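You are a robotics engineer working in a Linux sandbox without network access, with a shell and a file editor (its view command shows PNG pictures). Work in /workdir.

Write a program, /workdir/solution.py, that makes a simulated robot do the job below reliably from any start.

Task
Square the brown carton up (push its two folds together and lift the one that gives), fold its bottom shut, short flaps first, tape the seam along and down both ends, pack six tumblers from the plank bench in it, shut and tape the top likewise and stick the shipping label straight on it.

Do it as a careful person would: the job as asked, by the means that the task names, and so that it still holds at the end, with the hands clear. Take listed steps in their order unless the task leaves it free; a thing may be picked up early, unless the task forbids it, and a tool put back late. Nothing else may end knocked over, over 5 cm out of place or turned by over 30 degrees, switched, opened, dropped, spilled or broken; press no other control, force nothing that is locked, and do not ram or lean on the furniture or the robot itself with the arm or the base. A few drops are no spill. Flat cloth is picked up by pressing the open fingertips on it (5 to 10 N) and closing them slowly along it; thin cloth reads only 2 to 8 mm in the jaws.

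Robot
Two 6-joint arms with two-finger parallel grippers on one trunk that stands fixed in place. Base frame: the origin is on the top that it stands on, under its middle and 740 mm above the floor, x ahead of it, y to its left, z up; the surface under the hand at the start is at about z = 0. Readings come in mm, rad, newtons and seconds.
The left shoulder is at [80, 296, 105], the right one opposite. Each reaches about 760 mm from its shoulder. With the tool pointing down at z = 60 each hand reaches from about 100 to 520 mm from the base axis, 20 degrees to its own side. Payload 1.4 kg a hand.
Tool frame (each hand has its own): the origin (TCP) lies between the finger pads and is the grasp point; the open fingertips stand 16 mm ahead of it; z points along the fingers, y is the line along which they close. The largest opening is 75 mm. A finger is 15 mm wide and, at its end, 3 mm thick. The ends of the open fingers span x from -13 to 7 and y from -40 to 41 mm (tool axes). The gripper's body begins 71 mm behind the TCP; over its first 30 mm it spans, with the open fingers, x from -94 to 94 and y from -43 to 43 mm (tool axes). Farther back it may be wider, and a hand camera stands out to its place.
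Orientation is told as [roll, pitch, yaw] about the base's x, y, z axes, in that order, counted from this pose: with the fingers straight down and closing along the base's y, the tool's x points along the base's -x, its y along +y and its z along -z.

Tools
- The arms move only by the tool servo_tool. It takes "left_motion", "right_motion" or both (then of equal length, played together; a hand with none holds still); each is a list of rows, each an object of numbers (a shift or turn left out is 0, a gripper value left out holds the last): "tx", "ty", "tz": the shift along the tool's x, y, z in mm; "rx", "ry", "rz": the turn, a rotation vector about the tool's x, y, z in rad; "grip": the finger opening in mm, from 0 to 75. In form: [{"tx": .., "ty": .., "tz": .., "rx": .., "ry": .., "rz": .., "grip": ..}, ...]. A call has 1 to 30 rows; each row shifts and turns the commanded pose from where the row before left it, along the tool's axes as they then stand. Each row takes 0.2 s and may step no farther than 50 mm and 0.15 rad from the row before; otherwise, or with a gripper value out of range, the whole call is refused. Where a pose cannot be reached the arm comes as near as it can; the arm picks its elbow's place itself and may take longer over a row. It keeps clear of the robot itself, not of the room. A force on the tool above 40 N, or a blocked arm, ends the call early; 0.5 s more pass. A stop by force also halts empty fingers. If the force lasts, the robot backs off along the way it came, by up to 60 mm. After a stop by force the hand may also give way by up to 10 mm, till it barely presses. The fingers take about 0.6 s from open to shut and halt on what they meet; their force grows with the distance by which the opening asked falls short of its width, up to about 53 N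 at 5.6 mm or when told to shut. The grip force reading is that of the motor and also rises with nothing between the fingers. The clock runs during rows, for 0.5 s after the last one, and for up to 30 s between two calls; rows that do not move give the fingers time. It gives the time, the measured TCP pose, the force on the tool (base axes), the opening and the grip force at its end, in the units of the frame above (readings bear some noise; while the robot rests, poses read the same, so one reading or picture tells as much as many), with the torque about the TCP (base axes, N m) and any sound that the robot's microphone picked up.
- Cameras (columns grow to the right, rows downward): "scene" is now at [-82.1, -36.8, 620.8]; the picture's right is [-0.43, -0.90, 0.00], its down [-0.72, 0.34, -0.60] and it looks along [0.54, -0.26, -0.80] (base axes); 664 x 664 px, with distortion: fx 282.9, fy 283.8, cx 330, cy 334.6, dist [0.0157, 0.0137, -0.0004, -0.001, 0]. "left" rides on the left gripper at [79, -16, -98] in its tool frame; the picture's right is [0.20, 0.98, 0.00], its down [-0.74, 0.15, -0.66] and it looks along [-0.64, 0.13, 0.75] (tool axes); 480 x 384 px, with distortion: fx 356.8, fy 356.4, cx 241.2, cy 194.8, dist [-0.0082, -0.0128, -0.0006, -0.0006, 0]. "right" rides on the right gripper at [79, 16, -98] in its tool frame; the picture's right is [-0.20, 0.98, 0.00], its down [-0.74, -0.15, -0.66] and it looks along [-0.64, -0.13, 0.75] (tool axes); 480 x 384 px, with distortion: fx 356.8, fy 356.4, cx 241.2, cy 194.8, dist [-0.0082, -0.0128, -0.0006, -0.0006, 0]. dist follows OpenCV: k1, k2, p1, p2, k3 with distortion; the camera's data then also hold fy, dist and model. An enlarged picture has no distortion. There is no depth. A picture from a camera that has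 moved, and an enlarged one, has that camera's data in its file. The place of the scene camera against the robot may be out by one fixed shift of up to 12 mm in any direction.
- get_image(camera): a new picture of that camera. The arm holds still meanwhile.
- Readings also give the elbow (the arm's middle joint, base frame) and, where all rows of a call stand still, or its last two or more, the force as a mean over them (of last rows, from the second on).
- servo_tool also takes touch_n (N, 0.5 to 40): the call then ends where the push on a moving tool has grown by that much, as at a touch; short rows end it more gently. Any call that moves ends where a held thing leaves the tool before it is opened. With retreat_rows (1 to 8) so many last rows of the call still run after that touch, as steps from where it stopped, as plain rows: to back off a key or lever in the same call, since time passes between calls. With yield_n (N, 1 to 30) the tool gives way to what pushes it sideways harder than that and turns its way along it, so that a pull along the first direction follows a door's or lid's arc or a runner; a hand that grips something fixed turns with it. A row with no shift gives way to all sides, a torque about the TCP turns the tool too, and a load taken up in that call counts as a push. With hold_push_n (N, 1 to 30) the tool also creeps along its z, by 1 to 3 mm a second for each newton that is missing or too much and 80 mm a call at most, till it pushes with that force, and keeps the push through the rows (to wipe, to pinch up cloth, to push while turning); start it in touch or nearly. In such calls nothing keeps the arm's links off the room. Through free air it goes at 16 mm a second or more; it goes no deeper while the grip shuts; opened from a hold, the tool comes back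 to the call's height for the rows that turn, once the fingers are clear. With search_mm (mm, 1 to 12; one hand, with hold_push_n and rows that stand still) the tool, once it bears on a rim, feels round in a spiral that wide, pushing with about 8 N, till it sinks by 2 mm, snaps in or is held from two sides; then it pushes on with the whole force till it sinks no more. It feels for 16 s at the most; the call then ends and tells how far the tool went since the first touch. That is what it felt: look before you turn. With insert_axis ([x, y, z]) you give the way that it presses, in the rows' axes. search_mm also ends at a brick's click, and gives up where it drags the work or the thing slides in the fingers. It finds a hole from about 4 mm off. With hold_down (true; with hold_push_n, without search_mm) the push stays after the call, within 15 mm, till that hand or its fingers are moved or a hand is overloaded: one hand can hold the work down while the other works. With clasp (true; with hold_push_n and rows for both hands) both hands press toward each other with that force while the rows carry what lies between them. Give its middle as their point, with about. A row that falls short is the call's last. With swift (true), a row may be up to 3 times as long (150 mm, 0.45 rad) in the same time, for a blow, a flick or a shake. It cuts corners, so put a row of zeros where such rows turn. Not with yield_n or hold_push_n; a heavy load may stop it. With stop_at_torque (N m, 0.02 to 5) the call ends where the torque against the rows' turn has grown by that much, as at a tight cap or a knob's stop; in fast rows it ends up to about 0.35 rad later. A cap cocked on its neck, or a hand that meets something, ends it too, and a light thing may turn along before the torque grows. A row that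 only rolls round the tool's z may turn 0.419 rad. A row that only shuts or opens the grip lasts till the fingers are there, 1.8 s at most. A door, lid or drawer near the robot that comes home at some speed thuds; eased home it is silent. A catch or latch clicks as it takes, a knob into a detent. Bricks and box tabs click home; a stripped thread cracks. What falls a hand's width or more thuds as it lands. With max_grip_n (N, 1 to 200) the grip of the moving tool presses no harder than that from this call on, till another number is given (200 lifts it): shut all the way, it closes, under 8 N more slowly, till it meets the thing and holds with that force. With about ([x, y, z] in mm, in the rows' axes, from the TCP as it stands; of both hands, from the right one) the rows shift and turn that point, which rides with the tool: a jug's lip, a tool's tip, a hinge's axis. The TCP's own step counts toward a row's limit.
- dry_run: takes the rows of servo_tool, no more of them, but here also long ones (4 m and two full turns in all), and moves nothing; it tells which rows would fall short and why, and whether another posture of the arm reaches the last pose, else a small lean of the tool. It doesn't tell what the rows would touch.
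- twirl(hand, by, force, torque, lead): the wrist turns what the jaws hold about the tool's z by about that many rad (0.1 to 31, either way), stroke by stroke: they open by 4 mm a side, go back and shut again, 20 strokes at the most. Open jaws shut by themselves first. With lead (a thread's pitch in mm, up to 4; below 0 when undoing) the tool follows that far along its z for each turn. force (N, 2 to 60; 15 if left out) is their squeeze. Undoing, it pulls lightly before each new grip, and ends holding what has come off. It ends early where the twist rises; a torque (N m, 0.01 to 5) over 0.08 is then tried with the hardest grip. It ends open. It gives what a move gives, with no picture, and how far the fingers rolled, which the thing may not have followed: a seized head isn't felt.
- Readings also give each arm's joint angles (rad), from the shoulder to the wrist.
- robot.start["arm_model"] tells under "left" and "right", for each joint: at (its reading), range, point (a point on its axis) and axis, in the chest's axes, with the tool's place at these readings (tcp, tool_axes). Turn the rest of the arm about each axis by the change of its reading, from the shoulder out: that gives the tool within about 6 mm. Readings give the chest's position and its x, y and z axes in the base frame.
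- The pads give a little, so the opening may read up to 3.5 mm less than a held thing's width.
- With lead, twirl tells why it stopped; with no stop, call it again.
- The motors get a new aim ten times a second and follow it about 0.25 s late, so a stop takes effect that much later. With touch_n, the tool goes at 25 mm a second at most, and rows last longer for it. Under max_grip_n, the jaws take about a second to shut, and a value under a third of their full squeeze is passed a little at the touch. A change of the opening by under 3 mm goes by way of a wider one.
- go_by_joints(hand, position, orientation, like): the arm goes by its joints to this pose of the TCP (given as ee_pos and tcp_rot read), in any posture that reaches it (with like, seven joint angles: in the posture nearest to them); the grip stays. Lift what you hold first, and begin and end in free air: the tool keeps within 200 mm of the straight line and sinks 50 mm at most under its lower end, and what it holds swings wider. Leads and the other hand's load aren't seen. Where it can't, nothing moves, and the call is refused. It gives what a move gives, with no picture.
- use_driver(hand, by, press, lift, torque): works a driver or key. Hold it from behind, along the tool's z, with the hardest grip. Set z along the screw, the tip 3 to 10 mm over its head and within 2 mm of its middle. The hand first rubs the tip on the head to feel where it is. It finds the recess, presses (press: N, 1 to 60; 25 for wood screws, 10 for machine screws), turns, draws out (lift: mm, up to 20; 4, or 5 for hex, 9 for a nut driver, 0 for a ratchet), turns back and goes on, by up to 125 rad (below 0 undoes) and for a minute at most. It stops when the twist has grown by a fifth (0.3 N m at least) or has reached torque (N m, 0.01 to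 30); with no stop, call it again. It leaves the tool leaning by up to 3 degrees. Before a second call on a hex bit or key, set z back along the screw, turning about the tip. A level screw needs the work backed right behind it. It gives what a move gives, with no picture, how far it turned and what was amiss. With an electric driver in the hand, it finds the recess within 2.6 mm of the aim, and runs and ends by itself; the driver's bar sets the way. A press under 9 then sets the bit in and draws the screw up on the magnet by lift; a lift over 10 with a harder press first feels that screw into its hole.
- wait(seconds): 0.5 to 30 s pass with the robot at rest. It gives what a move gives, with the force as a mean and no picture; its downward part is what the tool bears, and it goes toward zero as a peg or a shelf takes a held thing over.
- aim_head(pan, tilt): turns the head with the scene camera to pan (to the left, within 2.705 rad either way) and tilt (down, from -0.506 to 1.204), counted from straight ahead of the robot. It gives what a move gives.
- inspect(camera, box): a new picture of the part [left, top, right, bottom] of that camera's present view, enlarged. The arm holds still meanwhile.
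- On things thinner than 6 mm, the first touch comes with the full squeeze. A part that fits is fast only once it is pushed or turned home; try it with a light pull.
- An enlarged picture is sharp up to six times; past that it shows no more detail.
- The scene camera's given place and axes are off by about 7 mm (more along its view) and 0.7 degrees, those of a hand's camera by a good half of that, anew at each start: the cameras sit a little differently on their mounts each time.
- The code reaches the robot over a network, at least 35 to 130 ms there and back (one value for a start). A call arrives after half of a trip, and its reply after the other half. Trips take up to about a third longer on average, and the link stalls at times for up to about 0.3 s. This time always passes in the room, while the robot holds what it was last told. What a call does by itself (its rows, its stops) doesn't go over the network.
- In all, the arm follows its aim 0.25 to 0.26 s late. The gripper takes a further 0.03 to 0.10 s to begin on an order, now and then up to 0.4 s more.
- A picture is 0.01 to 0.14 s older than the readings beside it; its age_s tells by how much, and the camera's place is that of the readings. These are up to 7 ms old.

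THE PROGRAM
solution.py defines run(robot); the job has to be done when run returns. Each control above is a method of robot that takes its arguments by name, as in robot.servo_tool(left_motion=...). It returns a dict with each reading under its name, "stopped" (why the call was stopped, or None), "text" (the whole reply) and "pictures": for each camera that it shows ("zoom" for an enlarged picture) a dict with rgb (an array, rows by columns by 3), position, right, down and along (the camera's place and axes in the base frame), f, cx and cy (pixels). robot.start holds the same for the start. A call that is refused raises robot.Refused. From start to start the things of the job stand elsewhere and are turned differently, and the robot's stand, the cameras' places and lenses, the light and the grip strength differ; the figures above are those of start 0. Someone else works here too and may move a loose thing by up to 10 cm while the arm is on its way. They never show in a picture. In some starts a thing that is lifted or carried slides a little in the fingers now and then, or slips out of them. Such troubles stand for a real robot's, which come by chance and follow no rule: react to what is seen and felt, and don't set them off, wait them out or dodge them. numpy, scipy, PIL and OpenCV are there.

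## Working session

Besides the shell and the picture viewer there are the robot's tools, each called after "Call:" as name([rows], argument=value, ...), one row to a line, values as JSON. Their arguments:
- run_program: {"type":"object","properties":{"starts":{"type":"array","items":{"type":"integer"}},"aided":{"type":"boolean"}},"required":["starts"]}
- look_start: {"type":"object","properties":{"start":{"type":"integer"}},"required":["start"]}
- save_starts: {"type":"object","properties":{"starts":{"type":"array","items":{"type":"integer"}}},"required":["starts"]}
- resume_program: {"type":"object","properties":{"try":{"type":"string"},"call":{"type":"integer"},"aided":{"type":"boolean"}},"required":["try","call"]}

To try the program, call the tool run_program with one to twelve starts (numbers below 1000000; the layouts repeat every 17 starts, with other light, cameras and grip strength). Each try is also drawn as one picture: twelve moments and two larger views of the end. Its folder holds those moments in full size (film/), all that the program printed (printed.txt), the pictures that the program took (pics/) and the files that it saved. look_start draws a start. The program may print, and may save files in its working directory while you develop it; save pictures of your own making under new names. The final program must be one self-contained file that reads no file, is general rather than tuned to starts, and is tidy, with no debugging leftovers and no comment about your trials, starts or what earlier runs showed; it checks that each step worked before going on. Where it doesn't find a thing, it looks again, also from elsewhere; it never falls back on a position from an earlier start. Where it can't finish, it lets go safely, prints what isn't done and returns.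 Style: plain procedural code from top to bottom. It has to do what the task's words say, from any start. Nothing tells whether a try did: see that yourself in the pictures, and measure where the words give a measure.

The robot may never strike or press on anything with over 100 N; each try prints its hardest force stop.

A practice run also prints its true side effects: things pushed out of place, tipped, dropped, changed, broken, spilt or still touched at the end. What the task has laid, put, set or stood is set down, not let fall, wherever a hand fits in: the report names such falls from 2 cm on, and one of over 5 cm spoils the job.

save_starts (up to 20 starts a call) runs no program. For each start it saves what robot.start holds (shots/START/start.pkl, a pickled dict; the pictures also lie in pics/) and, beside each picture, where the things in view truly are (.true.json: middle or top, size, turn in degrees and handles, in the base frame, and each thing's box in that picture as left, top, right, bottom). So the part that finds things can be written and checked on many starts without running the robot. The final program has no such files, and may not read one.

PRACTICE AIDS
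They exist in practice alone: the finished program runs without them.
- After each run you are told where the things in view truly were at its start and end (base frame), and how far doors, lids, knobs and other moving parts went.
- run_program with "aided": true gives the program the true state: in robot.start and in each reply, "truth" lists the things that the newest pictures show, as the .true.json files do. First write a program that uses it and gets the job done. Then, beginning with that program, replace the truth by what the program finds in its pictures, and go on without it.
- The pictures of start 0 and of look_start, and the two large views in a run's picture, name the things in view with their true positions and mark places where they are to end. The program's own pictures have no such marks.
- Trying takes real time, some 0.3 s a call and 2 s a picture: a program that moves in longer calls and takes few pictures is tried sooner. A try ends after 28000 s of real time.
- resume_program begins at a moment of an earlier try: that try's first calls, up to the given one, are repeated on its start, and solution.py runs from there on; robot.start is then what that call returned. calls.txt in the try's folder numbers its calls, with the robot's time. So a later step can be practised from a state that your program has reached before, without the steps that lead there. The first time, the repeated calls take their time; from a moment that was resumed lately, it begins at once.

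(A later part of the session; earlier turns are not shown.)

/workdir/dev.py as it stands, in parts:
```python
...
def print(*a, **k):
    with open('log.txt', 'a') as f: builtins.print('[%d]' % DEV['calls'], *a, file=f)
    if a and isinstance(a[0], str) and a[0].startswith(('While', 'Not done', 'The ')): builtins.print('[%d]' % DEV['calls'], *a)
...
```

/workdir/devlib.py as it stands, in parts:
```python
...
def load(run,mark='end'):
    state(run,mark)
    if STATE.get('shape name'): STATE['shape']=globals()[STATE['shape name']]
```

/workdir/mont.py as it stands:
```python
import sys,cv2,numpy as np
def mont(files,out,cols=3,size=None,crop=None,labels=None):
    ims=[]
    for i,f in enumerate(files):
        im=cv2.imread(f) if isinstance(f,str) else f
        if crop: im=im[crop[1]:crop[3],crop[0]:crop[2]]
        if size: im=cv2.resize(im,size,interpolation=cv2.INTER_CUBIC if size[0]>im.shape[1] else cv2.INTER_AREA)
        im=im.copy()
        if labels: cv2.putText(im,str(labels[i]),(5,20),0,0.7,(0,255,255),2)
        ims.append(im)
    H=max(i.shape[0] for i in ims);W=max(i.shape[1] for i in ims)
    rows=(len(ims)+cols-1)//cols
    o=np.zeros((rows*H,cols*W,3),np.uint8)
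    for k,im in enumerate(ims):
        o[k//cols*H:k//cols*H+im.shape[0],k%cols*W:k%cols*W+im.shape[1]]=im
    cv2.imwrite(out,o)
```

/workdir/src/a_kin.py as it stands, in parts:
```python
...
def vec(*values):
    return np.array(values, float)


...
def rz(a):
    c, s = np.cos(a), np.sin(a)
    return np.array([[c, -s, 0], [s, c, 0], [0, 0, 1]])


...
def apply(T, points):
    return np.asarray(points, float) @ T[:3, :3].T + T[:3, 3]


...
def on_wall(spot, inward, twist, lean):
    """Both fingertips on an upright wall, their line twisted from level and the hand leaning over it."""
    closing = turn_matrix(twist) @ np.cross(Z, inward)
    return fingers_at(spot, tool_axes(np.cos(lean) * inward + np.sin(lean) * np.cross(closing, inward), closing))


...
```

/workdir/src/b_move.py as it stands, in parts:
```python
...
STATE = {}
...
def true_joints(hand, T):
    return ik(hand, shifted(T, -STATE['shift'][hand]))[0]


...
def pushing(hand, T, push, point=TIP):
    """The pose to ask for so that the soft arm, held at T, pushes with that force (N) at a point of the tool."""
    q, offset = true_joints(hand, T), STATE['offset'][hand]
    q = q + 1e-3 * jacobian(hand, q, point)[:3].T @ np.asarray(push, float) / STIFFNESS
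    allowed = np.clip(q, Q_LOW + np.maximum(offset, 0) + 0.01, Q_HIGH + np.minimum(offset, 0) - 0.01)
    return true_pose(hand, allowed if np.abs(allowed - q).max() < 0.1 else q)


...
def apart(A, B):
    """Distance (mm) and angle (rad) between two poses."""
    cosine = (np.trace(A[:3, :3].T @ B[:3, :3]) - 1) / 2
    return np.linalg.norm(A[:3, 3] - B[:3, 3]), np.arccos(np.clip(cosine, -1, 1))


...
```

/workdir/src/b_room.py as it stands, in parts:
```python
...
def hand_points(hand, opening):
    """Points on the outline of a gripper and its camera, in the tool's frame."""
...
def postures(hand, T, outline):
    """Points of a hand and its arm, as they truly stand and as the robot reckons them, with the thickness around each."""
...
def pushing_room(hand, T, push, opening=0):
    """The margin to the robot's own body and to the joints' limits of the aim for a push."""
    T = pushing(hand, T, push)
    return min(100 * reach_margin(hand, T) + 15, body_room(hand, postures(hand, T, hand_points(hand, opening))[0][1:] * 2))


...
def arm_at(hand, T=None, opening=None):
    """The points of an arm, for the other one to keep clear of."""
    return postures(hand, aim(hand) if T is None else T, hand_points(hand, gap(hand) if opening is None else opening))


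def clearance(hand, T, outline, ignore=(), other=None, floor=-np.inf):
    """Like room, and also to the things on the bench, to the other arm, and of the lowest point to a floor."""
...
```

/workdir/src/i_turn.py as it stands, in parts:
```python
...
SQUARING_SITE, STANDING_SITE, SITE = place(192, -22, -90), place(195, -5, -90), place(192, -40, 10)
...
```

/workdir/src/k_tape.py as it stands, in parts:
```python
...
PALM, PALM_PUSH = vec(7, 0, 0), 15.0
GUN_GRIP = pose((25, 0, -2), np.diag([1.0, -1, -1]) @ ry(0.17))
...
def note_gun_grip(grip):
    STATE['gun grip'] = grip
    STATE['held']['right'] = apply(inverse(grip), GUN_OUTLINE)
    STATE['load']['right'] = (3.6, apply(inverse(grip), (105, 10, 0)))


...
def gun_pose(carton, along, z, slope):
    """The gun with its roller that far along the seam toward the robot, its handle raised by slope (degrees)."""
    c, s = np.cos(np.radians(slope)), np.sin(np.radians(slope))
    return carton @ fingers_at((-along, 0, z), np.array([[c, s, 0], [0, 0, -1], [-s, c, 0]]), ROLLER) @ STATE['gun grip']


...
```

Call:
resume_program(try="076_start0", call=49, aided=true)

```text
start 0: the program ran to its end; ended at 141 s after 35 calls; force stops 0; side effects: order label feed is still touched; picture: runs/080_start0/film.png
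truly, at the start (base frame, mm): tumbler middle [315.0, -142.0, 29.0], turned -34.0 degrees; brown carton inside top [215.0, -459.0, 74.0], turned -48.0 degrees; tumbler middle [351.0, -256.0, 29.0], turned -64.0 degrees; tumbler middle [171.0, -127.0, 29.0], turned -77.0 degrees; tumbler middle [250.0, -197.0, 29.0], turned -54.0 degrees; tumbler middle [475.0, -276.0, 29.0], turned -133.0 degrees; tumbler middle [272.0, -50.0, 29.0], turned -69.0 degrees; shipping label middle [414.0, -134.0, 75.0], turned -40.0 degrees; brown carton front top flap middle [306.0, -379.0, 2.0], turned to 0.0 degrees (shut 90.0, open 0.0); brown carton left top flap middle [283.0, -359.0, 8.0], turned to 0.0 degrees (shut 90.0, open 0.0); label feeder middle [436.0, -109.0, 38.0], turned -40.0 degrees; brown carton back top flap middle [399.0, -483.0, 11.0], turned to 0.0 degrees (shut 90.0, open 0.0); brown carton left wall middle [225.0, -410.0, 8.0], turned to 2.0 degrees (shut 90.0, open 0.0); brown carton back wall middle [338.0, -537.0, 11.0], turned to 178.0 degrees (shut 90.0, open 0.0); brown carton left bottom flap middle [167.0, -462.0, 8.0], turned to 0.0 degrees (shut 90.0, open 0.0); brown carton front bottom flap middle [184.0, -487.0, 2.0], turned to 0.0 degrees (shut 90.0, open 0.0)
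truly, at the end (base frame, mm): brown carton middle [245.0, -433.0, 2.0], turned -48.0 degrees; tumbler middle [315.0, -142.0, 29.0], turned -34.0 degrees; brown carton inside top [215.0, -459.0, 74.0], turned -48.0 degrees; tumbler middle [351.0, -256.0, 29.0], turned -64.0 degrees; tumbler middle [171.0, -127.0, 29.0], turned -77.0 degrees; tumbler middle [250.0, -197.0, 29.0], turned -54.0 degrees; tumbler middle [475.0, -276.0, 29.0], turned -133.0 degrees; tumbler middle [272.0, -50.0, 29.0], turned -69.0 degrees; shipping label middle [414.0, -134.0, 75.0], turned -40.0 degrees; label feeder middle [436.0, -109.0, 38.0], turned -40.0 degrees; brown carton left top flap middle [283.0, -359.0, 8.0], turned to 0.0 degrees (shut 90.0, open 0.0); brown carton front top flap middle [306.0, -379.0, 2.0], turned to 0.0 degrees (shut 90.0, open 0.0); carton leaflet middle [759.0, -267.0, 133.0], turned -25.0 degrees; brown carton left wall middle [225.0, -410.0, 8.0], turned to 2.0 degrees (shut 90.0, open 0.0); brown carton back top flap middle [399.0, -483.0, 11.0], turned to 0.0 degrees (shut 90.0, open 0.0)
truly, parts that move: brown carton front top flap turns from 90 (shut) to 0 (open) degrees: 0 at the start, 0 to 0 on the way, 0 at the end; brown carton left top flap turns from 90 (shut) to 0 (open) degrees: 0 at the start, 0 to 0 on the way, 0 at the end; brown carton back top flap turns from 90 (shut) to 0 (open) degrees: 0 at the start, 0 to 0 on the way, 0 at the end; brown carton left wall turns from 90 (shut) to 0 (open) degrees: 2 at the start, 2 to 2 on the way, 2 at the end; brown carton back wall turns from 90 (shut) to 0 (open) degrees: 178 at the start, 178 to 178 on the way, 178 at the end; brown carton left bottom flap turns from 90 (shut) to 0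 (open) degrees: 0 at the start, 0 to 0 on the way, 0 at the end; brown carton front bottom flap turns from 90 (shut) to 0 (open) degrees: 0 at the start, 0 to 0 on the way, 0 at the end
steps 5(48,5.4,lean 0.44,x-5) 7(67,8.4,lean 0.44,x-5) 8(77,11.2,lean 0.44,x-5) 9(86,10.4,lean 0.44,x-5) 10(95,10.6,lean 0.45,x-6) 11(104,12.2,lean 0.45,x-6) 12(113,13.8,lean 0.45,x-7) BLOCK
still BLOCK
slow BLOCK
fast BLOCK
touch (0,0.3,lean 0.39,x2)
hold_rows BLOCK
held (84,1.6,lean 0.30,x17)stopped in row 10 (left hand): the arm was blocked (hand on something outside); the commanded pose is now the measured one (100,5.3,lean 0.18,x47)None
calls 84 clock 141 real 71
```

```bash
cd /workdir; cat src/z_job.py; sed -n 1,40p src/i_turn.py
```

```text
# ---------------------------------------------------------------- the job, step by step
# Each step starts from what it sees, so that it can be taken up again after a mishap.

def make_room():
    """Moves the tumblers and, if it must be, the label feeder out of the way of the carton and the hands."""
    label, berth = STATE['label'], feeder_berth()
    zones = list(WORK_ZONE)
    if berth is not label:
        zones += [solid(T, (-50, 110), (-190, 190), (-75, 100)) for T in frames_along([label, berth], 40)]
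    note_label(berth)
    zones += [solid(T, (-180, 180), (-125, 125), (0, 100)) for T in flat_route()]
    note_label(label)
    clear_tumblers(zones)
    if berth is not label:
        slide_feeder(berth, confirm_label)
        see_label()
    see_tumblers()
    clear_tumblers(zones)


def fetch_carton():
    for _ in range(4):
        distance, angle = apart(STATE['carton'], SQUARING_SITE)
        if distance < 14 and angle < 0.09:
            return
        spots = [(x, y, 13) for y in (0, 30, -30) for x in (-60, 0, -100, 60)]
        margin, way = drag_poses(flat_route(), spots, 75, ['carton'])
        print('drag', round(distance), round(np.degrees(angle)), 'margin', margin)  # DEV
        if margin < 0:
            break
        drag(way, 75, 12, 1, confirm_carton)
        note_carton(SQUARING_SITE, FLAT)
        park('right')
        see_carton()
    raise Trouble('the flat carton cannot be brought between the arms')


def square_up():
    if STATE['shape'] is FLAT:
        fetch_carton()
        flat = STATE['carton']
        square_carton()
        note_carton(flat @ place(-70, 0, 0), TUBE)
        park('right')
        if see_carton((STATE['carton'], TUBE), (flat, FLAT)) is FLAT:
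            raise Trouble('the carton has not opened')


def tip_over(before, after, site, turn, half):
    """Rolls the carton from one shape into the next, unless it has that already."""
    if STATE['shape'] is before:
        bring_carton(site, 14)
        start = STATE['carton']
        goal = pose(site[:3, 3], start[:3, :3])
        roll_over(start @ place(0, 0, turn), half, goal)
        if see_carton((goal, after), (start, before)) is before:
            raise Trouble('the carton has not turned over')


def stand_bottom_up():
    tip_over(TUBE, STANDING, STANDING_SITE, 90, 104)


def fold_bottom_short_flaps():
    bring_carton(STANDING_SITE, 14)
    fold_flap_pair(STATE['carton'] @ place(0, 0, 90), 102, 158, (52, 30), 0, 20, 138)
    see_carton((STATE['carton'], HALF_FOLDED), (STATE['carton'], STANDING))
    if min(see_flaps(0, 1)) < 66:
        raise Trouble('a short bottom flap has not stayed down')


def fold_bottom_long_flaps():
    if apart(STATE['carton'], SITE)[1] > 0.6:
        turn_by_flap(SITE)
        see_carton()
    bring_carton(SITE)
    fold_flap_pair(STATE['carton'], 72, 162, (57, 57), 0.45, 0, 90)
    see_carton((STATE['carton'], BOTTOM_FOLDED), (STATE['carton'], HALF_FOLDED))
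    if min(see_flaps(2, 3)) < 35:
        raise Trouble('a long bottom flap has not stayed down')


def tape_shut(shut, depth):
    bring_carton(SITE)
    loose = STATE['shape']
    take_gun()
    whole = tape_seam(shut, depth)
    park('left')
    put_gun_down()
    park('right')
    if see_carton((STATE['carton'], shut), (STATE['carton'], loose)) is not shut or not tape_shows() or not whole:
        raise Trouble('the tape does not run unbroken along the seam and down both ends')


def tape_bottom():
    tape_shut(BOTTOM_TAPED, 52)


def turn_upright():
    tip_over(BOTTOM_TAPED, ON_END, SITE, 0, 74)
    tip_over(ON_END, UPRIGHT, SITE, 0, 74)
    bring_carton(SITE)
    park('left', 'right')


def pack():
    see_tumblers()
    for _ in range(20):
        if len(STATE['packed']) == 6:
            return
        pack_next()
    raise Trouble('not all tumblers are packed')


def fold_top_short_flaps():
    bring_carton(SITE)
    angles = see_flaps(0, 1)
    carton = crease_top_short_flaps([h for h, angle in zip(('left', 'right'), angles) if angle < 52])
    see_carton((carton, TOP_CREASED), (carton, UPRIGHT))
    if min(see_flaps(0, 1)) < 52:
        raise Trouble('a short top flap has not stayed down')


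def fold_top():
    travel({h: 0 for h in SIDE}, **{h: at_top_end(h, STATE['carton'], -22, 46) for h in SIDE})
    hold_top_short_flaps()
    fold_top_long_flaps()
    note_carton(STATE['carton'], TOP_FOLDED)
    park('left', 'right')
    see_carton((STATE['carton'], TOP_FOLDED), (STATE['carton'], TOP_CREASED))
    if min(see_flaps(2, 3)) < 38:
        raise Trouble('a long top flap has not stayed down')


def tape_top():
    tape_shut(TOP_TAPED, 43)


def return_gun():
    home = STATE['homes']['gun']
    for _ in range(4):
        see_gun()
        distance = max(np.linalg.norm(apply(STATE['gun'], p) - apply(home, p)) for p in (0 * X, ROLL))
        print('gun from home', distance, np.degrees(apart(STATE['gun'], home)[1]))  # DEV
        if distance < 35 and apart(STATE['gun'], home)[1] < 0.3:
            return
        drag_gun(home)
    raise Trouble('the tape gun is not back in its place')


def stick_label():
    if 'labelled' not in STATE:
        see_label()
        for _ in range(3):
            margin, site, hand, pick, lay, help_poses, spot, azimuth, up = label_plan()
            if site is STATE['carton']:
                break
            bring_carton(site)
        if margin < 0 or site is not STATE['carton']:
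            raise Trouble('the hands have no room to bring the label to the carton')
        STATE['label spot'] = inverse(site) @ spot
        lay_label(hand, pick, lay, help_poses, azimuth, up)
    see_carton()
    label, size = fit_label(STATE['carton view'], STATE['carton'] @ STATE['label spot'])
    if np.abs(size - (100, 76)).max() > 15:
        raise Trouble('the label does not lie on the carton')
    smooth_label(label)
    see_carton()
    label, size = fit_label(STATE['carton view'], label)
    print('label', (inverse(STATE['carton']) @ label)[:2, 3], np.degrees(yaw_of(inverse(STATE['carton']) @ label)), size)  # DEV
    if abs(np.sin(yaw_of(inverse(STATE['carton']) @ label))) > 0.14:
        print('The label is not quite straight.')


def return_feeder():
    label, home = STATE['label'], STATE['homes']['label']
    distance = apart(label, home)[0]
    if distance > 38:
        goal = between(label, home, 1 - 20 / distance)
        outline = apply(goal, FEEDER_OUTLINE[:-4])
        here = STATE['carton']
        for site in [here] + LABEL_SITES:
            note_carton(site, TOP_TAPED)
            if solid_distance(outline, STATE['solids']['carton']).min() > 10 and feeder_clasp(goal)[0] > 5:
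                break
        note_carton(here, TOP_TAPED)
        bring_carton(site)
        slide_feeder(goal, lambda: None)


def withdraw():
    """Sets down what the hands hold and takes them clear."""
    for hand in SIDE:
        name, spot, _ = STATE['holding'].get(hand, (None, None, None))
        if name and name != 'label' and gap(hand) < 10:
            let_go(hand, 62)
            name = None
        if name is None and gap(hand) < 10:
            set_grip(hand, 20)
        STATE['command'][hand] = read_pose(hand)
        STATE['astray'].add(hand)
        if np.abs(true_joints(hand, aim(hand)) - PARKED).max() > 0.2:
            move(step=15, **{hand: max((raised(hand, aim(hand), up) for up in (60, 30, 0)), key=lambda T: reach_margin(hand, T) > 0)})
        realign(hand)
    for hand, (name, spot, _) in list(STATE['holding'].items()):
        if OTHER[hand] not in STATE['holding']:
            park(OTHER[hand])
        if name == 'gun':
            put_gun_down()
        elif name != 'label':
            put_tumbler(hand, spot)
    park('left', 'right')


def look_again():
    """After a mishap: where the carton and the loose things are now."""
    if 'homes' in STATE:
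        if STATE['shape'] is FLAT:
            note_carton(search('carton', flat_carton_in), FLAT)
        else:
            see_carton()
        if len(STATE['packed']) < 6:
            see_tumblers()
        if 'labelled' not in STATE:
            see_label()


STEPS = [(calibrate, 'calibrating the arms'), (survey, 'finding the things'), (make_room, 'making room'),
         (square_up, 'squaring the carton up'), (stand_bottom_up, 'standing it bottom up'),
         (fold_bottom_short_flaps, 'folding the short bottom flaps'), (fold_bottom_long_flaps, 'folding the long bottom flaps'),
         (tape_bottom, 'taping the bottom'), (turn_upright, 'turning the carton upright'), (pack, 'packing the tumblers'),
         (fold_top_short_flaps, 'folding the short top flaps'), (fold_top, 'folding the long top flaps'),
         (tape_top, 'taping the top'), (return_gun, 'putting the tape gun back'), (stick_label, 'sticking the label on'),
         (return_feeder, 'putting the label feeder back')]


def see_through(step, words):
    """Does a step, and takes it up again a few times where it goes wrong. Tells whether it got done."""
    for tried in range(4):
        try:
            if tried:
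                withdraw()
                look_again()
            step()
            return True
        except (Trouble, STATE['robot'].Refused) as trouble:
            print('While %s: %s' % (words, trouble))
            DEV_TROUBLE(step, tried)  # DEV
    return False


def run(robot):
    begin(robot)
    for k, (step, words) in enumerate(STEPS):
        if not see_through(step, words):
            try:
                withdraw()
            except (Trouble, robot.Refused) as trouble:
                print('The hands are not clear: %s' % trouble)
            print('Not done: ' + ', '.join(words for _, words in STEPS[k:]) + '.')
            return
    print('The carton is packed, taped and labelled.')


# ---------------------------------------------------------------- squaring the carton and turning it over

SQUARING_SITE, STANDING_SITE, SITE = place(192, -22, -90), place(195, -5, -90), place(192, -40, 10)


def flat_route():
    """The frames through which the flat carton is dragged to its site, clear of what stands on the bench."""
    outline = pieces_of(loop(rectangle(-170, 170, -115, 115, 6)))[:, 0]
    boxes = [STATE['solids'][name] for name in ('feeder', 'leaflet', 'gun', 'handle')]
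    start, best = STATE['carton'], (-np.inf, None)
    half_way = between(start, SQUARING_SITE, 0.5)
    detours = sorted(itertools.product((0, -25, -50, -80, -110), (0, -60, -120), (0, 12, -12, 24)), key=lambda d: np.abs(d).sum())
    for dx, dy, turn in detours:
        frames = frames_along([start, shifted(half_way, (dx, dy, 0)) @ place(0, 0, turn), SQUARING_SITE], 35)
        best = max(best, (min(22, sweep_room(frames, outline, boxes)) - 1e-3 * len(frames), frames), key=lambda option: option[0])
        if best[0] > 21:
            break
    print('route', best[0], len(best[1]))  # DEV
    return best[1]


def wedge(azimuth, tilt, up):
    """Tilted fingers, one above the other."""
    return tool_axes(leaning(azimuth, tilt)[:, 2], up * Z)


def square_carton():
    """The left fingertips stop one fold. A right fingertip pushes the other toward it, lifts it and swings it well past
    upright, since the card springs back. The fold gives only if it is pushed at the crease between its two layers."""
    sheet, point = STATE['carton'] @ place(0, 0, 90), vec(2, -37.5, 16)
    onward = sheet[:3, 1]

    def stop(z, push=0, down=0):
        return pushing('left', sheet @ fingers_at((0, 180, z), wedge(-1.15, 0.65, -1)), -push * onward - down * Z)

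    def lifter(spot, push=0, up=0):
        return pushing('right', sheet @ fingers_at((0, *spot), wedge(1.43, 0.42, 1), point), push * onward + up * Z, point)
```

```bash
cd /workdir; grep -n MARK runs/075_start{0,2,9}/log.txt | cut -c1-110; W=150 HIDE='take|C=|tight' ./o 075_start2 230 262
```

```text
runs/075_start0/log.txt:3:[49] MARK calibrate clock 70.6 real 141 cpu 42
runs/075_start0/log.txt:6:[62] MARK survey clock 101.4 real 196 cpu 55
runs/075_start0/log.txt:19:[117] MARK make_room clock 217.9 real 313 cpu 63
runs/075_start0/log.txt:49:[164] MARK square_up clock 331.8 real 467 cpu 74
runs/075_start0/log.txt:59:[178] MARK stand_bottom_up clock 364.3 real 510 cpu 79
runs/075_start0/log.txt:71:[187] MARK fold_bottom_short_flaps clock 388.8 real 543 cpu 83
runs/075_start0/log.txt:86:[204] MARK fold_bottom_long_flaps clock 431.9 real 597 cpu 90
runs/075_start0/log.txt:101:[226] MARK trouble1 clock 486.3 real 670 cpu 96
runs/075_start0/log.txt:117:[316] MARK trouble2 clock 594.9 real 868 cpu 126
runs/075_start0/log.txt:119:[318] MARK end clock 594.9 real 872 cpu 126
runs/075_start2/log.txt:3:[49] MARK calibrate clock 69.2 real 138 cpu 39
runs/075_start2/log.txt:6:[60] MARK survey clock 100.2 real 189 cpu 53
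runs/075_start2/log.txt:26:[122] MARK trouble1 clock 238.5 real 318 cpu 59
runs/075_start2/log.txt:31:[154] MARK make_room clock 248.3 real 388 cpu 74
runs/075_start2/log.txt:47:[184] MARK square_up clock 331.0 real 475 cpu 78
runs/075_start2/log.txt:58:[198] MARK stand_bottom_up clock 362.6 real 518 cpu 84
runs/075_start2/log.txt:70:[207] MARK fold_bottom_short_flaps clock 387.6 real 551 cpu 87
runs/075_start2/log.txt:85:[224] MARK fold_bottom_long_flaps clock 429.2 real 609 cpu 94
runs/075_start2/log.txt:118:[278] MARK tape_bottom clock 559.5 real 814 cpu 106
runs/075_start2/log.txt:140:[309] MARK turn_upright clock 664.6 real 985 cpu 153
runs/075_start2/log.txt:179:[415] MARK pack clock 857.4 real 1313 cpu 171
runs/075_start2/log.txt:191:[450] MARK fold_top_short_flaps clock 915.8 real 1424 cpu 178
runs/075_start2/log.txt:211:[494] MARK fold_top clock 986.9 real 1549 cpu 191
runs/075_start2/log.txt:247:[548] MARK trouble2 clock 1111.2 real 1794 cpu 228
runs/075_start2/log.txt:249:[550] MARK end clock 1111.2 real 1841 cpu 228
runs/075_start9/log.txt:3:[49] MARK calibrate clock 69.1 real 133 cpu 38
runs/075_start9/log.txt:6:[68] MARK survey clock 99.9 real 202 cpu 55
runs/075_start9/log.txt:24:[147] MARK make_room clock 254.6 real 377 cpu 69
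runs/075_start9/log.txt:39:[177] MARK square_up clock 327.2 real 465 cpu 73
runs/075_start9/log.txt:49:[191] MARK stand_bottom_up clock 358.9 real 508 cpu 79
runs/075_start9/log.txt:61:[200] MARK fold_bottom_short_flaps clock 383.9 real 540 cpu 83
runs/075_start9/log.txt:76:[217] MARK fold_bottom_long_flaps clock 427.5 real 597 cpu 90
runs/075_start9/log.txt:87:[229] MARK trouble1 clock 455.0 real 638 cpu 93
runs/075_start9/log.txt:105:[277] MARK trouble2 clock 529.9 real 760 cpu 108
runs/075_start9/log.txt:107:[279] MARK end clock 529.9 real 762 cpu 108
/workdir/runs/075_start2
[233] palm 25
[235] confirm 0.79 0.81 2
[238] carton [188 -31] 10.0 0.73
[238] palm 25
[241] gun sideways -1.25 0.48
[242] roll (-130, -52, 88, 0, 0) [123 -1 -60] 21.9 
[243] roll (-116, -52, 88, 5.5, -1) [112 2 -55] 21.9 
[244] roll (-116, -25, 88, 5.5, -0.5) [111 -0 -32] 21.9 rip
[245] roll (-116, -4, 88, 5.5, -0.5) [111 -0 -11] 21.9 rip
[246] roll (-116, -4, 88, 1.5, 0) [115 -3 -10] 21.9 
[247] roll (-92, 17, 88, 0, 0) [90 3 16] 21.9 
[248] roll (-88, 12, 88, 0.5, 5.5) [87 3 14] 21.9 rip
[249] roll (-48, 12, 88, 0.5, 5.5) [54 1 14] 21.9 rip
[254] roll (-10, 12, 70, 1, 5) [6 -1 14] 21.9 rip, rip
[255] roll (35, 12, 55, 1, 5) [-37 -2 12] 21.9 rip, rip
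[256] roll (70, 12, 42, 1, 5) [-70 -1 12] 21.9 rip, rip
[257] roll (95, 12, 35, 1, 5) [-95 -0 12] 21.9 rip
[258] roll (126, -11, 30, 0, 0) [-131 3 -16] 21.9 
[260] roll (116, -25, 30, -6, 0.7) [-109 -7 -24] 21.9 rip
[261] roll (116, -52, 30, -6, 0.7) [-110 -2 -51] 21.9 rip
```

```bash
cd /workdir; cat > t.py <<'E'
from devlib import *
load('075_start2','fold_bottom_long_flaps')
STATE['carton']=SITE.copy()
note_gun_grip(GUN_GRIP)
for top,depth,lean in ((164.5,52,0.1),(97.5,43,0.17)):
  G=[gun_pose(SITE,a,top+z,s) for a,z,s in ((-130,40,88),(-116,-depth,88),(-116,-4,88),(-108,17,88),(-88,12,88),(-48,12,88))]
  for x in (-30,-45):
   for yaw in (0,-0.2,-0.3,-0.4,-0.5,-0.6):
    T=SITE@on_wall(vec(x+17*np.tan(yaw),-17,top),rz(yaw)@-Y,0*Z,lean)
    P=pushing('left',T,-10*Z,PALM)
    o=arm_at('left',T,50); o2=arm_at('left',pushing('left',T,-13*Z,PALM),50)
    cl=[]
    for g in G:
        clouds,thick=postures('right',g,hand_points('right',22)); pts=np.vstack([clouds[0],apply(g,STATE['held']['right'])]); th=np.r_[thick,np.zeros(len(pts)-len(thick))]
        cl.append(round((cdist(pts,o[0][0])-th[:,None]-o[1]).min()))
    print(top,x,yaw,'mm/N %.1f'%(apart(T,P)[0]/10),'room',round(clearance('left',T,hand_points('left',50),['carton'])),'push room',round(pushing_room('left',T,-15*Z,50)),'gun',cl,true_joints('left',T).round(2))
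  for yaw in (-0.3,-0.5,-0.7):
    T=SITE@on_wall(vec(10,55,top),rz(yaw)@-Y,0*Z,0.5); print('beside',yaw,'%.1f'%(apart(T,pushing('left',T,-10*Z))[0]/10))
E
python3 t.py
```

```text
164.5 -30 0 mm/N 9.5 room 41 push room 39 gun [101, 103, 88, 81, 63, 28] [ 1.32 -0.56  2.72 -0.48  1.5  -0.01]
164.5 -30 -0.2 mm/N 8.6 room 50 push room 41 gun [89, 92, 75, 68, 49, 19] [ 1.16 -0.52  2.69 -0.5   1.14 -0.05]
164.5 -30 -0.3 mm/N 7.9 room 52 push room 44 gun [85, 88, 69, 62, 42, 15] [ 1.1  -0.47  2.67 -0.51  0.97 -0.07]
164.5 -30 -0.4 mm/N 7.1 room 56 push room 48 gun [82, 85, 65, 58, 38, 10] [ 1.04 -0.42  2.64 -0.51  0.82 -0.09]
164.5 -30 -0.5 mm/N 6.3 room 60 push room 52 gun [77, 78, 63, 56, 35, 8] [ 1.   -0.36  2.6  -0.51  0.68 -0.13]
164.5 -30 -0.6 mm/N 5.5 room 63 push room 57 gun [70, 71, 55, 47, 31, 9] [ 0.96 -0.3   2.55 -0.48  0.54 -0.17]
164.5 -45 0 mm/N 9.5 room 26 push room 26 gun [115, 116, 102, 95, 76, 41] [ 1.4  -0.57  2.72 -0.48  1.58  0.  ]
164.5 -45 -0.2 mm/N 8.9 room 35 push room 32 gun [104, 105, 89, 82, 62, 28] [ 1.24 -0.53  2.7  -0.49  1.21 -0.04]
164.5 -45 -0.3 mm/N 8.2 room 41 push room 36 gun [100, 101, 84, 77, 57, 21] [ 1.17 -0.49  2.68 -0.5   1.04 -0.06]
164.5 -45 -0.4 mm/N 7.4 room 47 push room 42 gun [97, 97, 80, 73, 52, 15] [ 1.11 -0.44  2.65 -0.51  0.88 -0.08]
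164.5 -45 -0.5 mm/N 6.6 room 53 push room 47 gun [91, 92, 77, 69, 50, 13] [ 1.06 -0.39  2.62 -0.51  0.74 -0.11]
164.5 -45 -0.6 mm/N 5.8 room 59 push room 49 gun [84, 86, 68, 60, 42, 11] [ 1.02 -0.33  2.57 -0.5   0.6  -0.15]
beside -0.3 5.7
beside -0.5 4.7
beside -0.7 3.9
97.5 -30 0 mm/N 9.1 room 11 push room 25 gun [101, 102, 88, 80, 62, 27] [ 1.32 -0.37  2.85 -0.75  1.5  -0.01]
97.5 -30 -0.2 mm/N 8.3 room 11 push room 29 gun [90, 91, 75, 67, 48, 18] [ 1.17 -0.33  2.83 -0.74  1.15 -0.08]
97.5 -30 -0.3 mm/N 7.6 room 11 push room 31 gun [87, 86, 70, 62, 42, 12] [ 1.11 -0.29  2.8  -0.73  0.99 -0.11]
97.5 -30 -0.4 mm/N 6.9 room 11 push room 32 gun [85, 83, 66, 57, 37, 6] [ 1.06 -0.24  2.76 -0.72  0.84 -0.15]
97.5 -30 -0.5 mm/N 6.1 room 11 push room 36 gun [78, 79, 64, 55, 35, 7] [ 1.01 -0.19  2.71 -0.68  0.7  -0.2 ]
97.5 -30 -0.6 mm/N 5.4 room 11 push room 40 gun [70, 73, 58, 46, 31, 7] [ 0.98 -0.14  2.65 -0.62  0.58 -0.27]
97.5 -45 0 mm/N 9.1 room 11 push room 15 gun [115, 114, 103, 94, 76, 41] [ 1.4  -0.37  2.86 -0.74  1.57  0.  ]
97.5 -45 -0.2 mm/N 8.5 room 11 push room 18 gun [105, 103, 90, 81, 62, 27] [ 1.25 -0.34  2.84 -0.74  1.23 -0.06]
97.5 -45 -0.3 mm/N 7.9 room 11 push room 18 gun [102, 99, 85, 76, 56, 19] [ 1.18 -0.31  2.81 -0.74  1.06 -0.1 ]
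97.5 -45 -0.4 mm/N 7.2 room 11 push room 18 gun [99, 95, 81, 72, 52, 13] [ 1.12 -0.26  2.78 -0.73  0.91 -0.13]
97.5 -45 -0.5 mm/N 6.5 room 11 push room 21 gun [91, 93, 78, 68, 50, 10] [ 1.07 -0.22  2.73 -0.7   0.76 -0.18]
97.5 -45 -0.6 mm/N 5.7 room 11 push room 25 gun [83, 85, 71, 60, 43, 10] [ 1.04 -0.17  2.68 -0.65  0.63 -0.24]
beside -0.3 6.0
beside -0.5 4.8
beside -0.7 4.1
```

```bash
cd /workdir; cat src/g_shift.py; W=170 ./o 075_start2 115 160
```

```text
# ---------------------------------------------------------------- shifting things over the bench

BENCH_FRICTION = 0.38
ASKEW = 5  # the open carton is clasped that far off its middle, so that the squeeze holds it open
WORK_ZONE = [solid(np.eye(4), (30, far), across, (0, 250)) for far, across in ((358, (-55, 30)), (335, (-130, 130)), (315, (-300, 320)))]
FEEDER_GRIPS = {'left': 0, 'right': 66}  # the aims of two hands that press hard overlap, so they must interlock
FEEDER_OUTLINE = np.vstack([pieces_of(loop(rectangle(-26, 92, -60, 60, -40)))[:, 0], rectangle(-50, 0, -38, 38, 0)])


def frames_along(stations, spacing):
    frames = [stations[0]]
    for A, B in zip(stations, stations[1:]):
        count = max(1, int(np.ceil(max(np.divide(apart(A, B), (spacing, spacing / 200))))))
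        frames += [between(A, B, (k + 1) / count) for k in range(count)]
    return frames


def sweep_room(frames, outline, boxes):
    """How far a thing stays from these boxes on its way. What it stands close to at first only must not get closer."""
    margin = np.inf
    for box in boxes:
        distances = [solid_distance(apply(T, outline), box).min() for T in frames]
        margin = min(margin, min(distances) + max(0, 22 - distances[0]))
    return margin


def drag_poses(frames, spots, opening, ignore):
    """The roomiest way for both right fingertips to stay on one of these spots of a thing while it passes the frames."""
    def ways():
        for spot, turn in itertools.product(spots, np.radians([0, 30, -30, 60, -60, 90, -90])):
            outward = [np.arctan2(*(apply(T, spot)[:2] - (60, -300))[::-1]) - yaw_of(T) for T in (frames[0], frames[-1])]
            azimuth = outward[0] + wrap(outward[1] - outward[0]) / 2 + turn
            tilted = ((T @ fingers_at(spot, leaning(azimuth, tilt), (6, 0, 16)) for tilt in np.arange(0, 1.11, 0.05)) for T in frames)
            way = [next((T for T in poses if reach_margin('right', T) > 0.07), None) for poses in map(list, tilted)]
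            if all(T is not None for T in way):
                yield [raised('right', way[0], 50), *way, raised('right', way[-1], 50)]

    return roomiest('right', ways(), opening, ignore, ample=18)


def drag(way, opening, push, weight, confirm):
    """Presses both fingertips on a thing and takes it along. The height of its top is felt anew for each stretch."""
    point = vec(6, 0, 16)
    travel({'right': opening}, right=way[0])
    confirm()
    move(step=10, right=[shifted(way[1], 12 * Z), pushing('right', way[1], -0.6 * push * Z, point)])
    for first in range(1, len(way) - 2, 3):
        stretch = way[first:min(first + 4, len(way) - 1)]
        level = np.clip(apply(where('right'), point)[2] - apply(stretch[0], point)[2], -10, 10) * Z
        pull = BENCH_FRICTION * (push + weight) * unit(apply(stretch[-1], point) - apply(stretch[0], point) + 1e-6)
        move(step=12, right=[pushing('right', shifted(T, level), pull - push * Z, point) for T in stretch])
        print('   drag', level[2].round(), (apply(where('right'), point) - apply(stretch[-1], point)).round())  # DEV
    here = where('right')
    move(step=8, right=[pushing('right', here, -0.6 * push * Z, point), shifted(here, 15 * Z), raised('right', here, 50)])


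def carry_poses(hand, start, goal, spot, opening, ignore, steepest=0.75):
    """Poses for clasping a spot of the wall on the hand's side, from one place to another."""
    def at(frame, out, lean):
        return frame @ on_wall(spot + SIDE[hand] * out * Y, -SIDE[hand] * Y, 0 * Z, lean)

    return roomiest(hand, ([raised(hand, at(start, 25, lean), up), at(start, 14, lean), at(start, 0, lean),
                            at(goal, 0, lean), at(goal, 16, lean), raised(hand, at(goal, 25, lean), 70)]
                           for up in (70, 35) for lean in (0.65, 0.5, 0.75, 0.35, 0.95, 1.1) if lean <= steepest), opening, ignore, ample=14)


def carry(poses, start, goal, grips, squeeze, pull, lift, confirm):
    """Clasps a thing between both hands and takes it from one place to another."""
    def clasped(hand, k, frame, up, force):
        return pushing(hand, shifted(poses[hand][k], up * Z), force - squeeze * SIDE[hand] * frame[:3, 1])

    force = pull * unit(goal[:3, 3] - start[:3, 3] + 1e-6)
    travel(grips, **{h: poses[h][0] for h in SIDE})
    confirm()
    move(step=20, **{h: poses[h][1] for h in SIDE})
    move(step=8, **{h: [poses[h][2], clasped(h, 2, start, 0, 0), clasped(h, 2, start, lift, force),
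                        clasped(h, 3, goal, lift, force), clasped(h, 3, goal, 0, 0), poses[h][3], poses[h][4]] for h in SIDE})
    move(step=20, **{h: poses[h][5] for h in SIDE})


def carton_clasp(goal):
    """Where the carton is clasped to take it to the goal: the margin, each hand's poses, and the two frames."""
    start, shape = STATE['carton'], STATE['shape']
    crosswise = abs(start[1, 0]) > 0.8
    turn = place(0, 0, -90 * np.sign(start[1, 0]) if crosswise else 0)
    across = (104 if crosswise else 74) * Y - ASKEW * ((shape is TUBE) * Z + (shape is STANDING) * X)
    plans = {h: carry_poses(h, start @ turn, goal @ turn, max(55, shape['height']) * Z + SIDE[h] * across, 45, ['carton']) for h in SIDE}
    return min(plan[0] for plan in plans.values()), {h: plans[h][1] for h in SIDE}, start @ turn, goal @ turn


def bring_carton(goal, within=8.0):
    """Carries the carton to the goal unless it stands close enough to it."""
    for last in (False, False, True):
        distance, angle = apart(STATE['carton'], goal)
        if max(distance, 130 * angle) < within * (1 + last):
            return
        margin, poses, start, end = carton_clasp(goal)
        print('carry', round(distance), round(np.degrees(angle)), 'margin', round(margin))  # DEV
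        if margin < -10 or last:
            raise Trouble('the carton cannot be brought to its place')
        loaded = len(STATE['packed']) / 6
        carry(poses, start, end, dict.fromkeys(SIDE, 45), 5 + 3 * loaded, loaded, 8, confirm_carton)
        see_carton((goal, STATE['shape']))


def feeder_clasp(goal, ignore=()):
    start, end = (T @ pose((41, 0, -LABEL_HEIGHT)) for T in (STATE['label'], goal))
    plans = {h: carry_poses(h, start, end, vec(0, 60 * SIDE[h], 35), FEEDER_GRIPS[h], ['feeder', 'label', *ignore], 1.1) for h in SIDE}
    return min(plan[0] for plan in plans.values()), {h: plans[h][1] for h in SIDE}, start, end


def feeder_berth():
    """The nearest place for the feeder outside the work zone."""
    label, best = STATE['label'], (-np.inf, None)
    boxes = [STATE['solids'][name] for name in ('wall', 'leaflet', 'gun')]
    for shift in sorted([0 * Z, *level_grid(-10, 200, -200, 200, 10).reshape(-1, 3)], key=np.linalg.norm):
        goal = shifted(label, shift)
        if min(solid_distance(apply(goal, FEEDER_OUTLINE), zone).min() for zone in WORK_ZONE) > (8 if shift.any() else -3):
            if not shift.any():
                return label
            margin = sweep_room(frames_along([label, goal], 30), FEEDER_OUTLINE, boxes)
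            margin = min(margin, feeder_clasp(goal, STATE['tumblers'])[0] if margin > best[0] else margin)
            best = max(best, (margin, goal), key=lambda option: option[0])
            if margin > 12:
                break
    print('berth', best[0], best[1][:2, 3] - label[:2, 3])  # DEV
    if best[0] < 0:
        raise Trouble('there is no place to slide the label feeder to')
    return best[1]


def slide_feeder(goal, confirm):
    margin, poses, start, end = feeder_clasp(goal)
    print('slide feeder', margin)  # DEV
    if margin < -5:
        raise Trouble('the hands have no room beside the label feeder')
    carry(poses, start, end, FEEDER_GRIPS, 15, 7, 0, confirm)
    note_label(goal)
    park('left', 'right')
/workdir/runs/075_start2
[118] slide feeder 14
[120] confirm label (np.float64(0.2500000000042167), np.float64(0.0))
[122] STOP ['stopped in row 30 (left hand): the arm was blocked (hand on something outside); the commanded pose is now the measured one']
[122] While making room: a move ended early: stopped in row 30 (left hand): the arm was blocked (hand on something outside); the commanded pose is now the measured one
[122] ['make_room', 'slide_feeder', 'carry', 'move', 'play']
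[122] MARK trouble1 clock 238.5 real 318 cpu 59
[124] C=([183,-150,2.0],-86,0) Ft=0 I=([144,-153,74.0],-86) K=178 Kt=0 L=2 Lt=0
[142] tumblers [[420.0, -462.0], [378.0, -282.0], [401.0, 200.0], [379.0, -380.0], [362.0, 300.0], [198.0, 366.0]]
[144] route 21.993 7
[154] tumblers [[420.0, -462.0], [378.0, -282.0], [401.0, 200.0], [379.0, -380.0], [361.0, 300.0], [198.0, 366.0]]
[154] MARK make_room clock 248.3 real 388 cpu 74
[154] route 21.993 7
[154] drag 198 5 margin 18
[156] confirm 0.9 0.89 1
[158] drag -2.0 [-2 2 -3]
[159] drag -3.0 [-3 1 -3]
```

```bash
cd /workdir; cat src/e_see2.py; grep -n "def fit_edges" -A48 src/e_see.py; grep -n "def note_carton" -A75 src/f_look.py
```

```text
# ---------------------------------------------------------------- seeing the carton

def carton_panels(height, lie=np.eye(3), lower=(0, 0), upper=(0, 0, 0, 0), skew=0):
    """The corners of the carton's walls and flaps over its place on the bench, and its edges. The body's middle is that
    high; flap angles are in degrees, the short flaps' first; the short walls are out of square by skew."""
    if not height:
        return rectangle(-170, 170, -115, 115, FLAT_TOP)[None], FLAT_EDGES
    panels, edges = [], []
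    for k, (normal, half, width, hinge) in enumerate(((X, 103, 70, 43), (-X, 103, 70, 43), (Y, 73, 101, 47), (-Y, 73, 101, 47))):
        along = np.cross(Z, normal)
        panels.append([half * normal + a * width * along + b * hinge * Z for a, b in ((1, 1), (1, -1), (-1, -1), (-1, 1))])
        edges += loop(panels[-1])[::2] * (k > 1)
        for s, angle in ((-1, lower[k // 2]), (1, upper[k])):
            fold = np.radians(angle)
            base, out = half * normal + s * hinge * Z, 70 * (s * np.cos(fold) * Z - np.sin(fold) * normal)
            panels.append([base + a * (width - 3) * along + b * out for a, b in ((1, 0), (1, 1), (-1, 1), (-1, 0))])
            edges += loop(panels[-1])[:4 if angle > 20 else 3]
    lay = pose(height * Z, lie @ np.column_stack([X, rz(np.radians(skew)) @ Y, Z]))
    return apply(lay, panels), apply(lay, pieces_of(edges, 24))


def in_sight(view, frame, panels, pieces):
    """Those pieces of a thing that none of its panels hides."""
    middles = pieces.mean(1)
    rays = apply(inverse(frame), view['T'][:3, 3]) - middles
    rays /= np.linalg.norm(rays, axis=1, keepdims=True)
    seen = np.ones(len(pieces), bool)
    for panel in panels:
        a, b = panel[1] - panel[0], panel[3] - panel[0]
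        normal = unit(np.cross(a, b))
        depth = (panel[0] - middles) @ normal
        reach = depth / (rays @ normal + 1e-9)
        shares = (middles + reach[:, None] * rays - panel[0]) @ np.column_stack([a / (a @ a), b / (b @ b)])
        seen &= ~((reach > 0) & (np.abs(depth) > 2.5) & (np.abs(shares - 0.5) < 0.52).all(1))
    return apply(frame, pieces[seen])


def fit_carton(view, shape, frame, reach=25, turn=0.16):
    """The place of the carton in that shape near the frame, and how well it fits."""
    model = carton_panels(**shape)
    return fit_edges(view, lambda T: in_sight(view, T, *model), frame, reach, turn)


def flap_angles(view, shape, frame, flaps):
    """The shape with these of its upper flaps folded as far as the picture shows. A flap that doesn't show stands up."""
    for k in flaps:
        def support(angle):
            upper = [angle if j == k else other for j, other in enumerate(shape['upper'])]
            panels = carton_panels(**shape | {'upper': upper})[0]
            flap = panels[3 * k + 2]
            pieces = in_sight(view, frame, panels, np.vstack([pieces_of(loop(flap)[:3], 12), pieces_of([flap[1:3]], 12)]))
            eye, a, b = view['T'][:3, 3], *apply(frame, flap[[0, 3]])
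            pieces = pieces[np.abs((pieces.mean(1) - eye) @ unit(np.cross(a - eye, b - eye))) > 7]
            profiles = edge_profiles(view, pieces, 5, 0.8, True)[0] if len(pieces) else np.zeros((1, 21))
            return profiles[:, 4:17].max(1).sum() / max(len(pieces), 18), upper

        best, upper = max(map(support, range(-10, 104, 3)))
        print('flap', k, upper[k], round(best, 2))  # DEV
        shape = shape | {'upper': [0 if j == k and best < 0.3 else angle for j, angle in enumerate(upper)]}
    return shape


FLAT = {'height': 0}
TUBE = {'height': 74, 'lie': rx(np.pi / 2)}
STANDING = {'height': 117}
HALF_FOLDED = STANDING | {'upper': (90, 90, 0, 0)}
BOTTOM_FOLDED = STANDING | {'upper': (90, 90, 52, 52)}
BOTTOM_TAPED = STANDING | {'upper': (90, 90, 90, 90)}
ON_END = {'height': 104, 'lie': ry(np.pi / 2), 'upper': (90, 90, 90, 90)}
UPRIGHT = {'height': 49, 'lower': (90, 90)}
TOP_CREASED = UPRIGHT | {'upper': (66, 66, 0, 0)}
TOP_FOLDED = UPRIGHT | {'upper': (87, 87, 52, 52)}
TOP_TAPED = UPRIGHT | {'upper': (90, 90, 90, 90)}
136:def fit_edges(view, pieces_at, frame, reach=25, turn=0.16, on_card=True):
137-    """Slides and turns a thing on the bench till its edges lie on the picture's. pieces_at gives the edges in sight for
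138-    a pose. Gives the pose and the share of them that the picture bears out."""
139-    for span, swing_by, blur in ((reach, turn, 1.6), (5, 0, 1.0), (2.5, 0, 0.7)):
140-        best = (-1, None)
141-        shifts = np.linspace(-span, span, 2 * max(7, round(span / 1.6)) + 1)
142-        tries = np.stack(np.meshgrid(shifts, shifts, np.linspace(-1, 1, 9) * min(0.04, span / 150)), -1).reshape(-1, 3)
143-        for yaw in np.arange(-round(swing_by / 0.08), round(swing_by / 0.08) + 1) * 0.08:
144-            start = frame @ pose(R=rz(yaw))
145-            pieces = pieces_at(start)
146-            width = int(1.5 * span + 12)
147-            profiles, _, across = edge_profiles(view, pieces, width, blur, on_card)
148-            middle = pieces.mean(1)
149-            moves = [X, Y, np.cross(Z, middle - start[:3, 3]) / 100]
150-            gains = np.array([((project(view, middle + d) - project(view, middle)) * across).sum(1) for d in moves])
151-            places = 2 * width + (tries * [1, 1, 100]) @ (gains / (across ** 2).sum(1))
152-            low = np.clip(places.astype(int), 0, 4 * width - 1)
153-            share, index = np.clip(places - low, 0, 1), np.arange(len(pieces))
154-            scores = (profiles[index, low] * (1 - share) + profiles[index, low + 1] * share).mean(1)
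155-            dx, dy, twist = tries[scores.argmax()]
156-            best = max(best, (scores.max(), shifted(start @ pose(R=rz(twist)), (dx, dy, 0))), key=lambda option: option[0])
157-        frame = best[1]
158-    return frame, edge_support(view, pieces_at(frame), on_card)
159-
160-
161-def edge_support(view, pieces, on_card=True):
162-    """The share of these edges, as far as the picture can tell, that it shows within 2 mm."""
163-    profiles, usable, _ = edge_profiles(view, pieces, 6, 0.8, on_card)
164-    return profiles[:, 8:17].max(1).sum() / max(usable[:, 8:17].max(1).sum(), 0.35 * len(pieces))
165-
166-
167-# ---------------------------------------------------------------- the things on the bench
168-
169-WHOLE_BENCH = (-120, 900, -1000, 600)
170-FLAT_EDGES = pieces_of([((x, s * 48, FLAT_TOP), (x, s * 112, FLAT_TOP)) for s in (1, -1) for x in (-169, -33, -27.5, 167)]
171-                       + [((x, -44, 9), (x, 44, 9)) for x in (-172, 171)]
172-                       + [((a, s * y, FLAT_TOP), (b, s * y, FLAT_TOP)) for s in (1, -1)
173-                          for a, b, y in ((-166, -35, 112.5), (-25, 165, 116))])
174-ROLLER, ROLL, ROLL_RADIUS, HANDLE_HEIGHT = vec(231, -34, 0), vec(125, 26.5, 0), 54.0, 29.0
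175-LEAFLET_UP = vec(0.5, 0, 0.866)
176-
177-
178-def flat_carton_guesses(view):
179-    """The flat carton shows as a smooth brown sheet with two dark slots. Its x runs from the short panel to the long."""
180-    grid, light, warmth, _, inside = seen_from_above(view, WHOLE_BENCH, 3.0, FLAT_TOP)
181-    brown = inside & (np.abs(warmth - 1) < 0.3)
182-    slots = np.minimum(cv2.morphologyEx(light, cv2.MORPH_BLACKHAT, np.ones((5, 5), np.uint8)), 0.35) / 0.35
183-    rough = np.abs(cv2.GaussianBlur(light, (0, 0), 1.2) - cv2.GaussianBlur(light, (0, 0), 4))
184-    smooth = np.where(brown, 1 - np.minimum(rough / 0.03, 1), 0)
5:def note_carton(frame, shape, skew=0):
6-    points = carton_panels(**shape)[0].reshape(-1, 3)
7-    STATE['carton'], STATE['shape'], STATE['skew'] = frame, shape, skew
8-    STATE['solids']['carton'] = solid(frame, *zip(points.min(0) * [1, 1, 0] - 1, points.max(0) + 1))
9-
10-
11-def note_label(label):
12-    STATE['label'] = label
13-    STATE['solids']['feeder'] = solid(label, (-26, 92), (-60, 60), (-75, 0))
14-    if 'labelled' not in STATE:
15-        STATE['solids']['label'] = solid(label, (-50, -26), (-38, 38), (-4, 2))
16-
17-
18-def note_gun(gun):
19-    STATE['gun'] = gun
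20-    STATE['solids']['gun'] = solid(gun, (40, 243), (-46, 81), (-29, 29))
21-    STATE['solids']['handle'] = solid(gun, (-64, 40), (-11, 11), (-29, 16))
22-
23-
24-def note_tumbler(name, spot):
25-    STATE['tumblers'][name] = vec(*spot[:2], 0)
26-    STATE['solids'][name] = solid(pose((*spot[:2], 0)), (-23, 23), (-23, 23), (0, GLASS_HEIGHT))
27-
28-
29-def forget_tumbler(name):
30-    del STATE['tumblers'][name], STATE['solids'][name]
31-
32-
33-def turn_head(by):
34-    if by != STATE.get('head turn', 0):
35-        STATE['robot'].aim_head(pan=HEAD[0] + by, tilt=HEAD[1])
36-        STATE['head turn'] = by
37-    STATE['overview'] = look('scene')
38-    return STATE['overview']
39-
40-
41-def search(what, find):
42-    """Tries find on an overview of the bench; if need be again with the right arm swung aside and the head turned."""
43-    park('left', 'right')
44-    for posture, head in ((PARKED, 0), (AWAY, 0), (AWAY, -0.3), (PARKED, 0.4)):
45-        if np.abs(true_joints('right', aim('right')) - posture).max() > 0.05:
46-            travel(right=true_pose('right', posture))
47-        found = find(turn_head(head))
48-        if found is not None:
49-            break
50-    if head:
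51-        turn_head(0)
52-    park('right')
53-    if found is None:
54-        raise Trouble('%s not found' % what)
55-    return found
56-
57-
58-def fixtures_in(view):
59-    (wall_score, wall), (leaflet_score, leaflet) = find_wall(view), find_leaflet(view)
60-    return (wall, leaflet) if wall_score > 0.3 and leaflet_score > 0.2 else None
61-
62-
63-def label_near(guess):
64-    view = look_at(corners(guess, (-90, 90), (-80, 80), (0,)))
65-    label, size = fit_label(view, guess)
66-    return label if np.abs(size - (100, 76)).max() < 5 else None
67-
68-
69-def label_in(view):
70-    return next((label for label in (label_near(guess) for _, guess in label_guesses(view)) if label is not None), None)
71-
72-
73-def gun_in(view):
74-    for _, guess in gun_guesses(view):
75-        gun, share = fit_gun(look_at(corners(guess, (-90, 200), (-50, 100), (-29, 29))), guess)
76-        print('gun', gun[:2, 3], np.degrees(yaw_of(gun)), share)  # DEV
77-        if share > 0.33:
78-            return gun
79-    return None
80-
```

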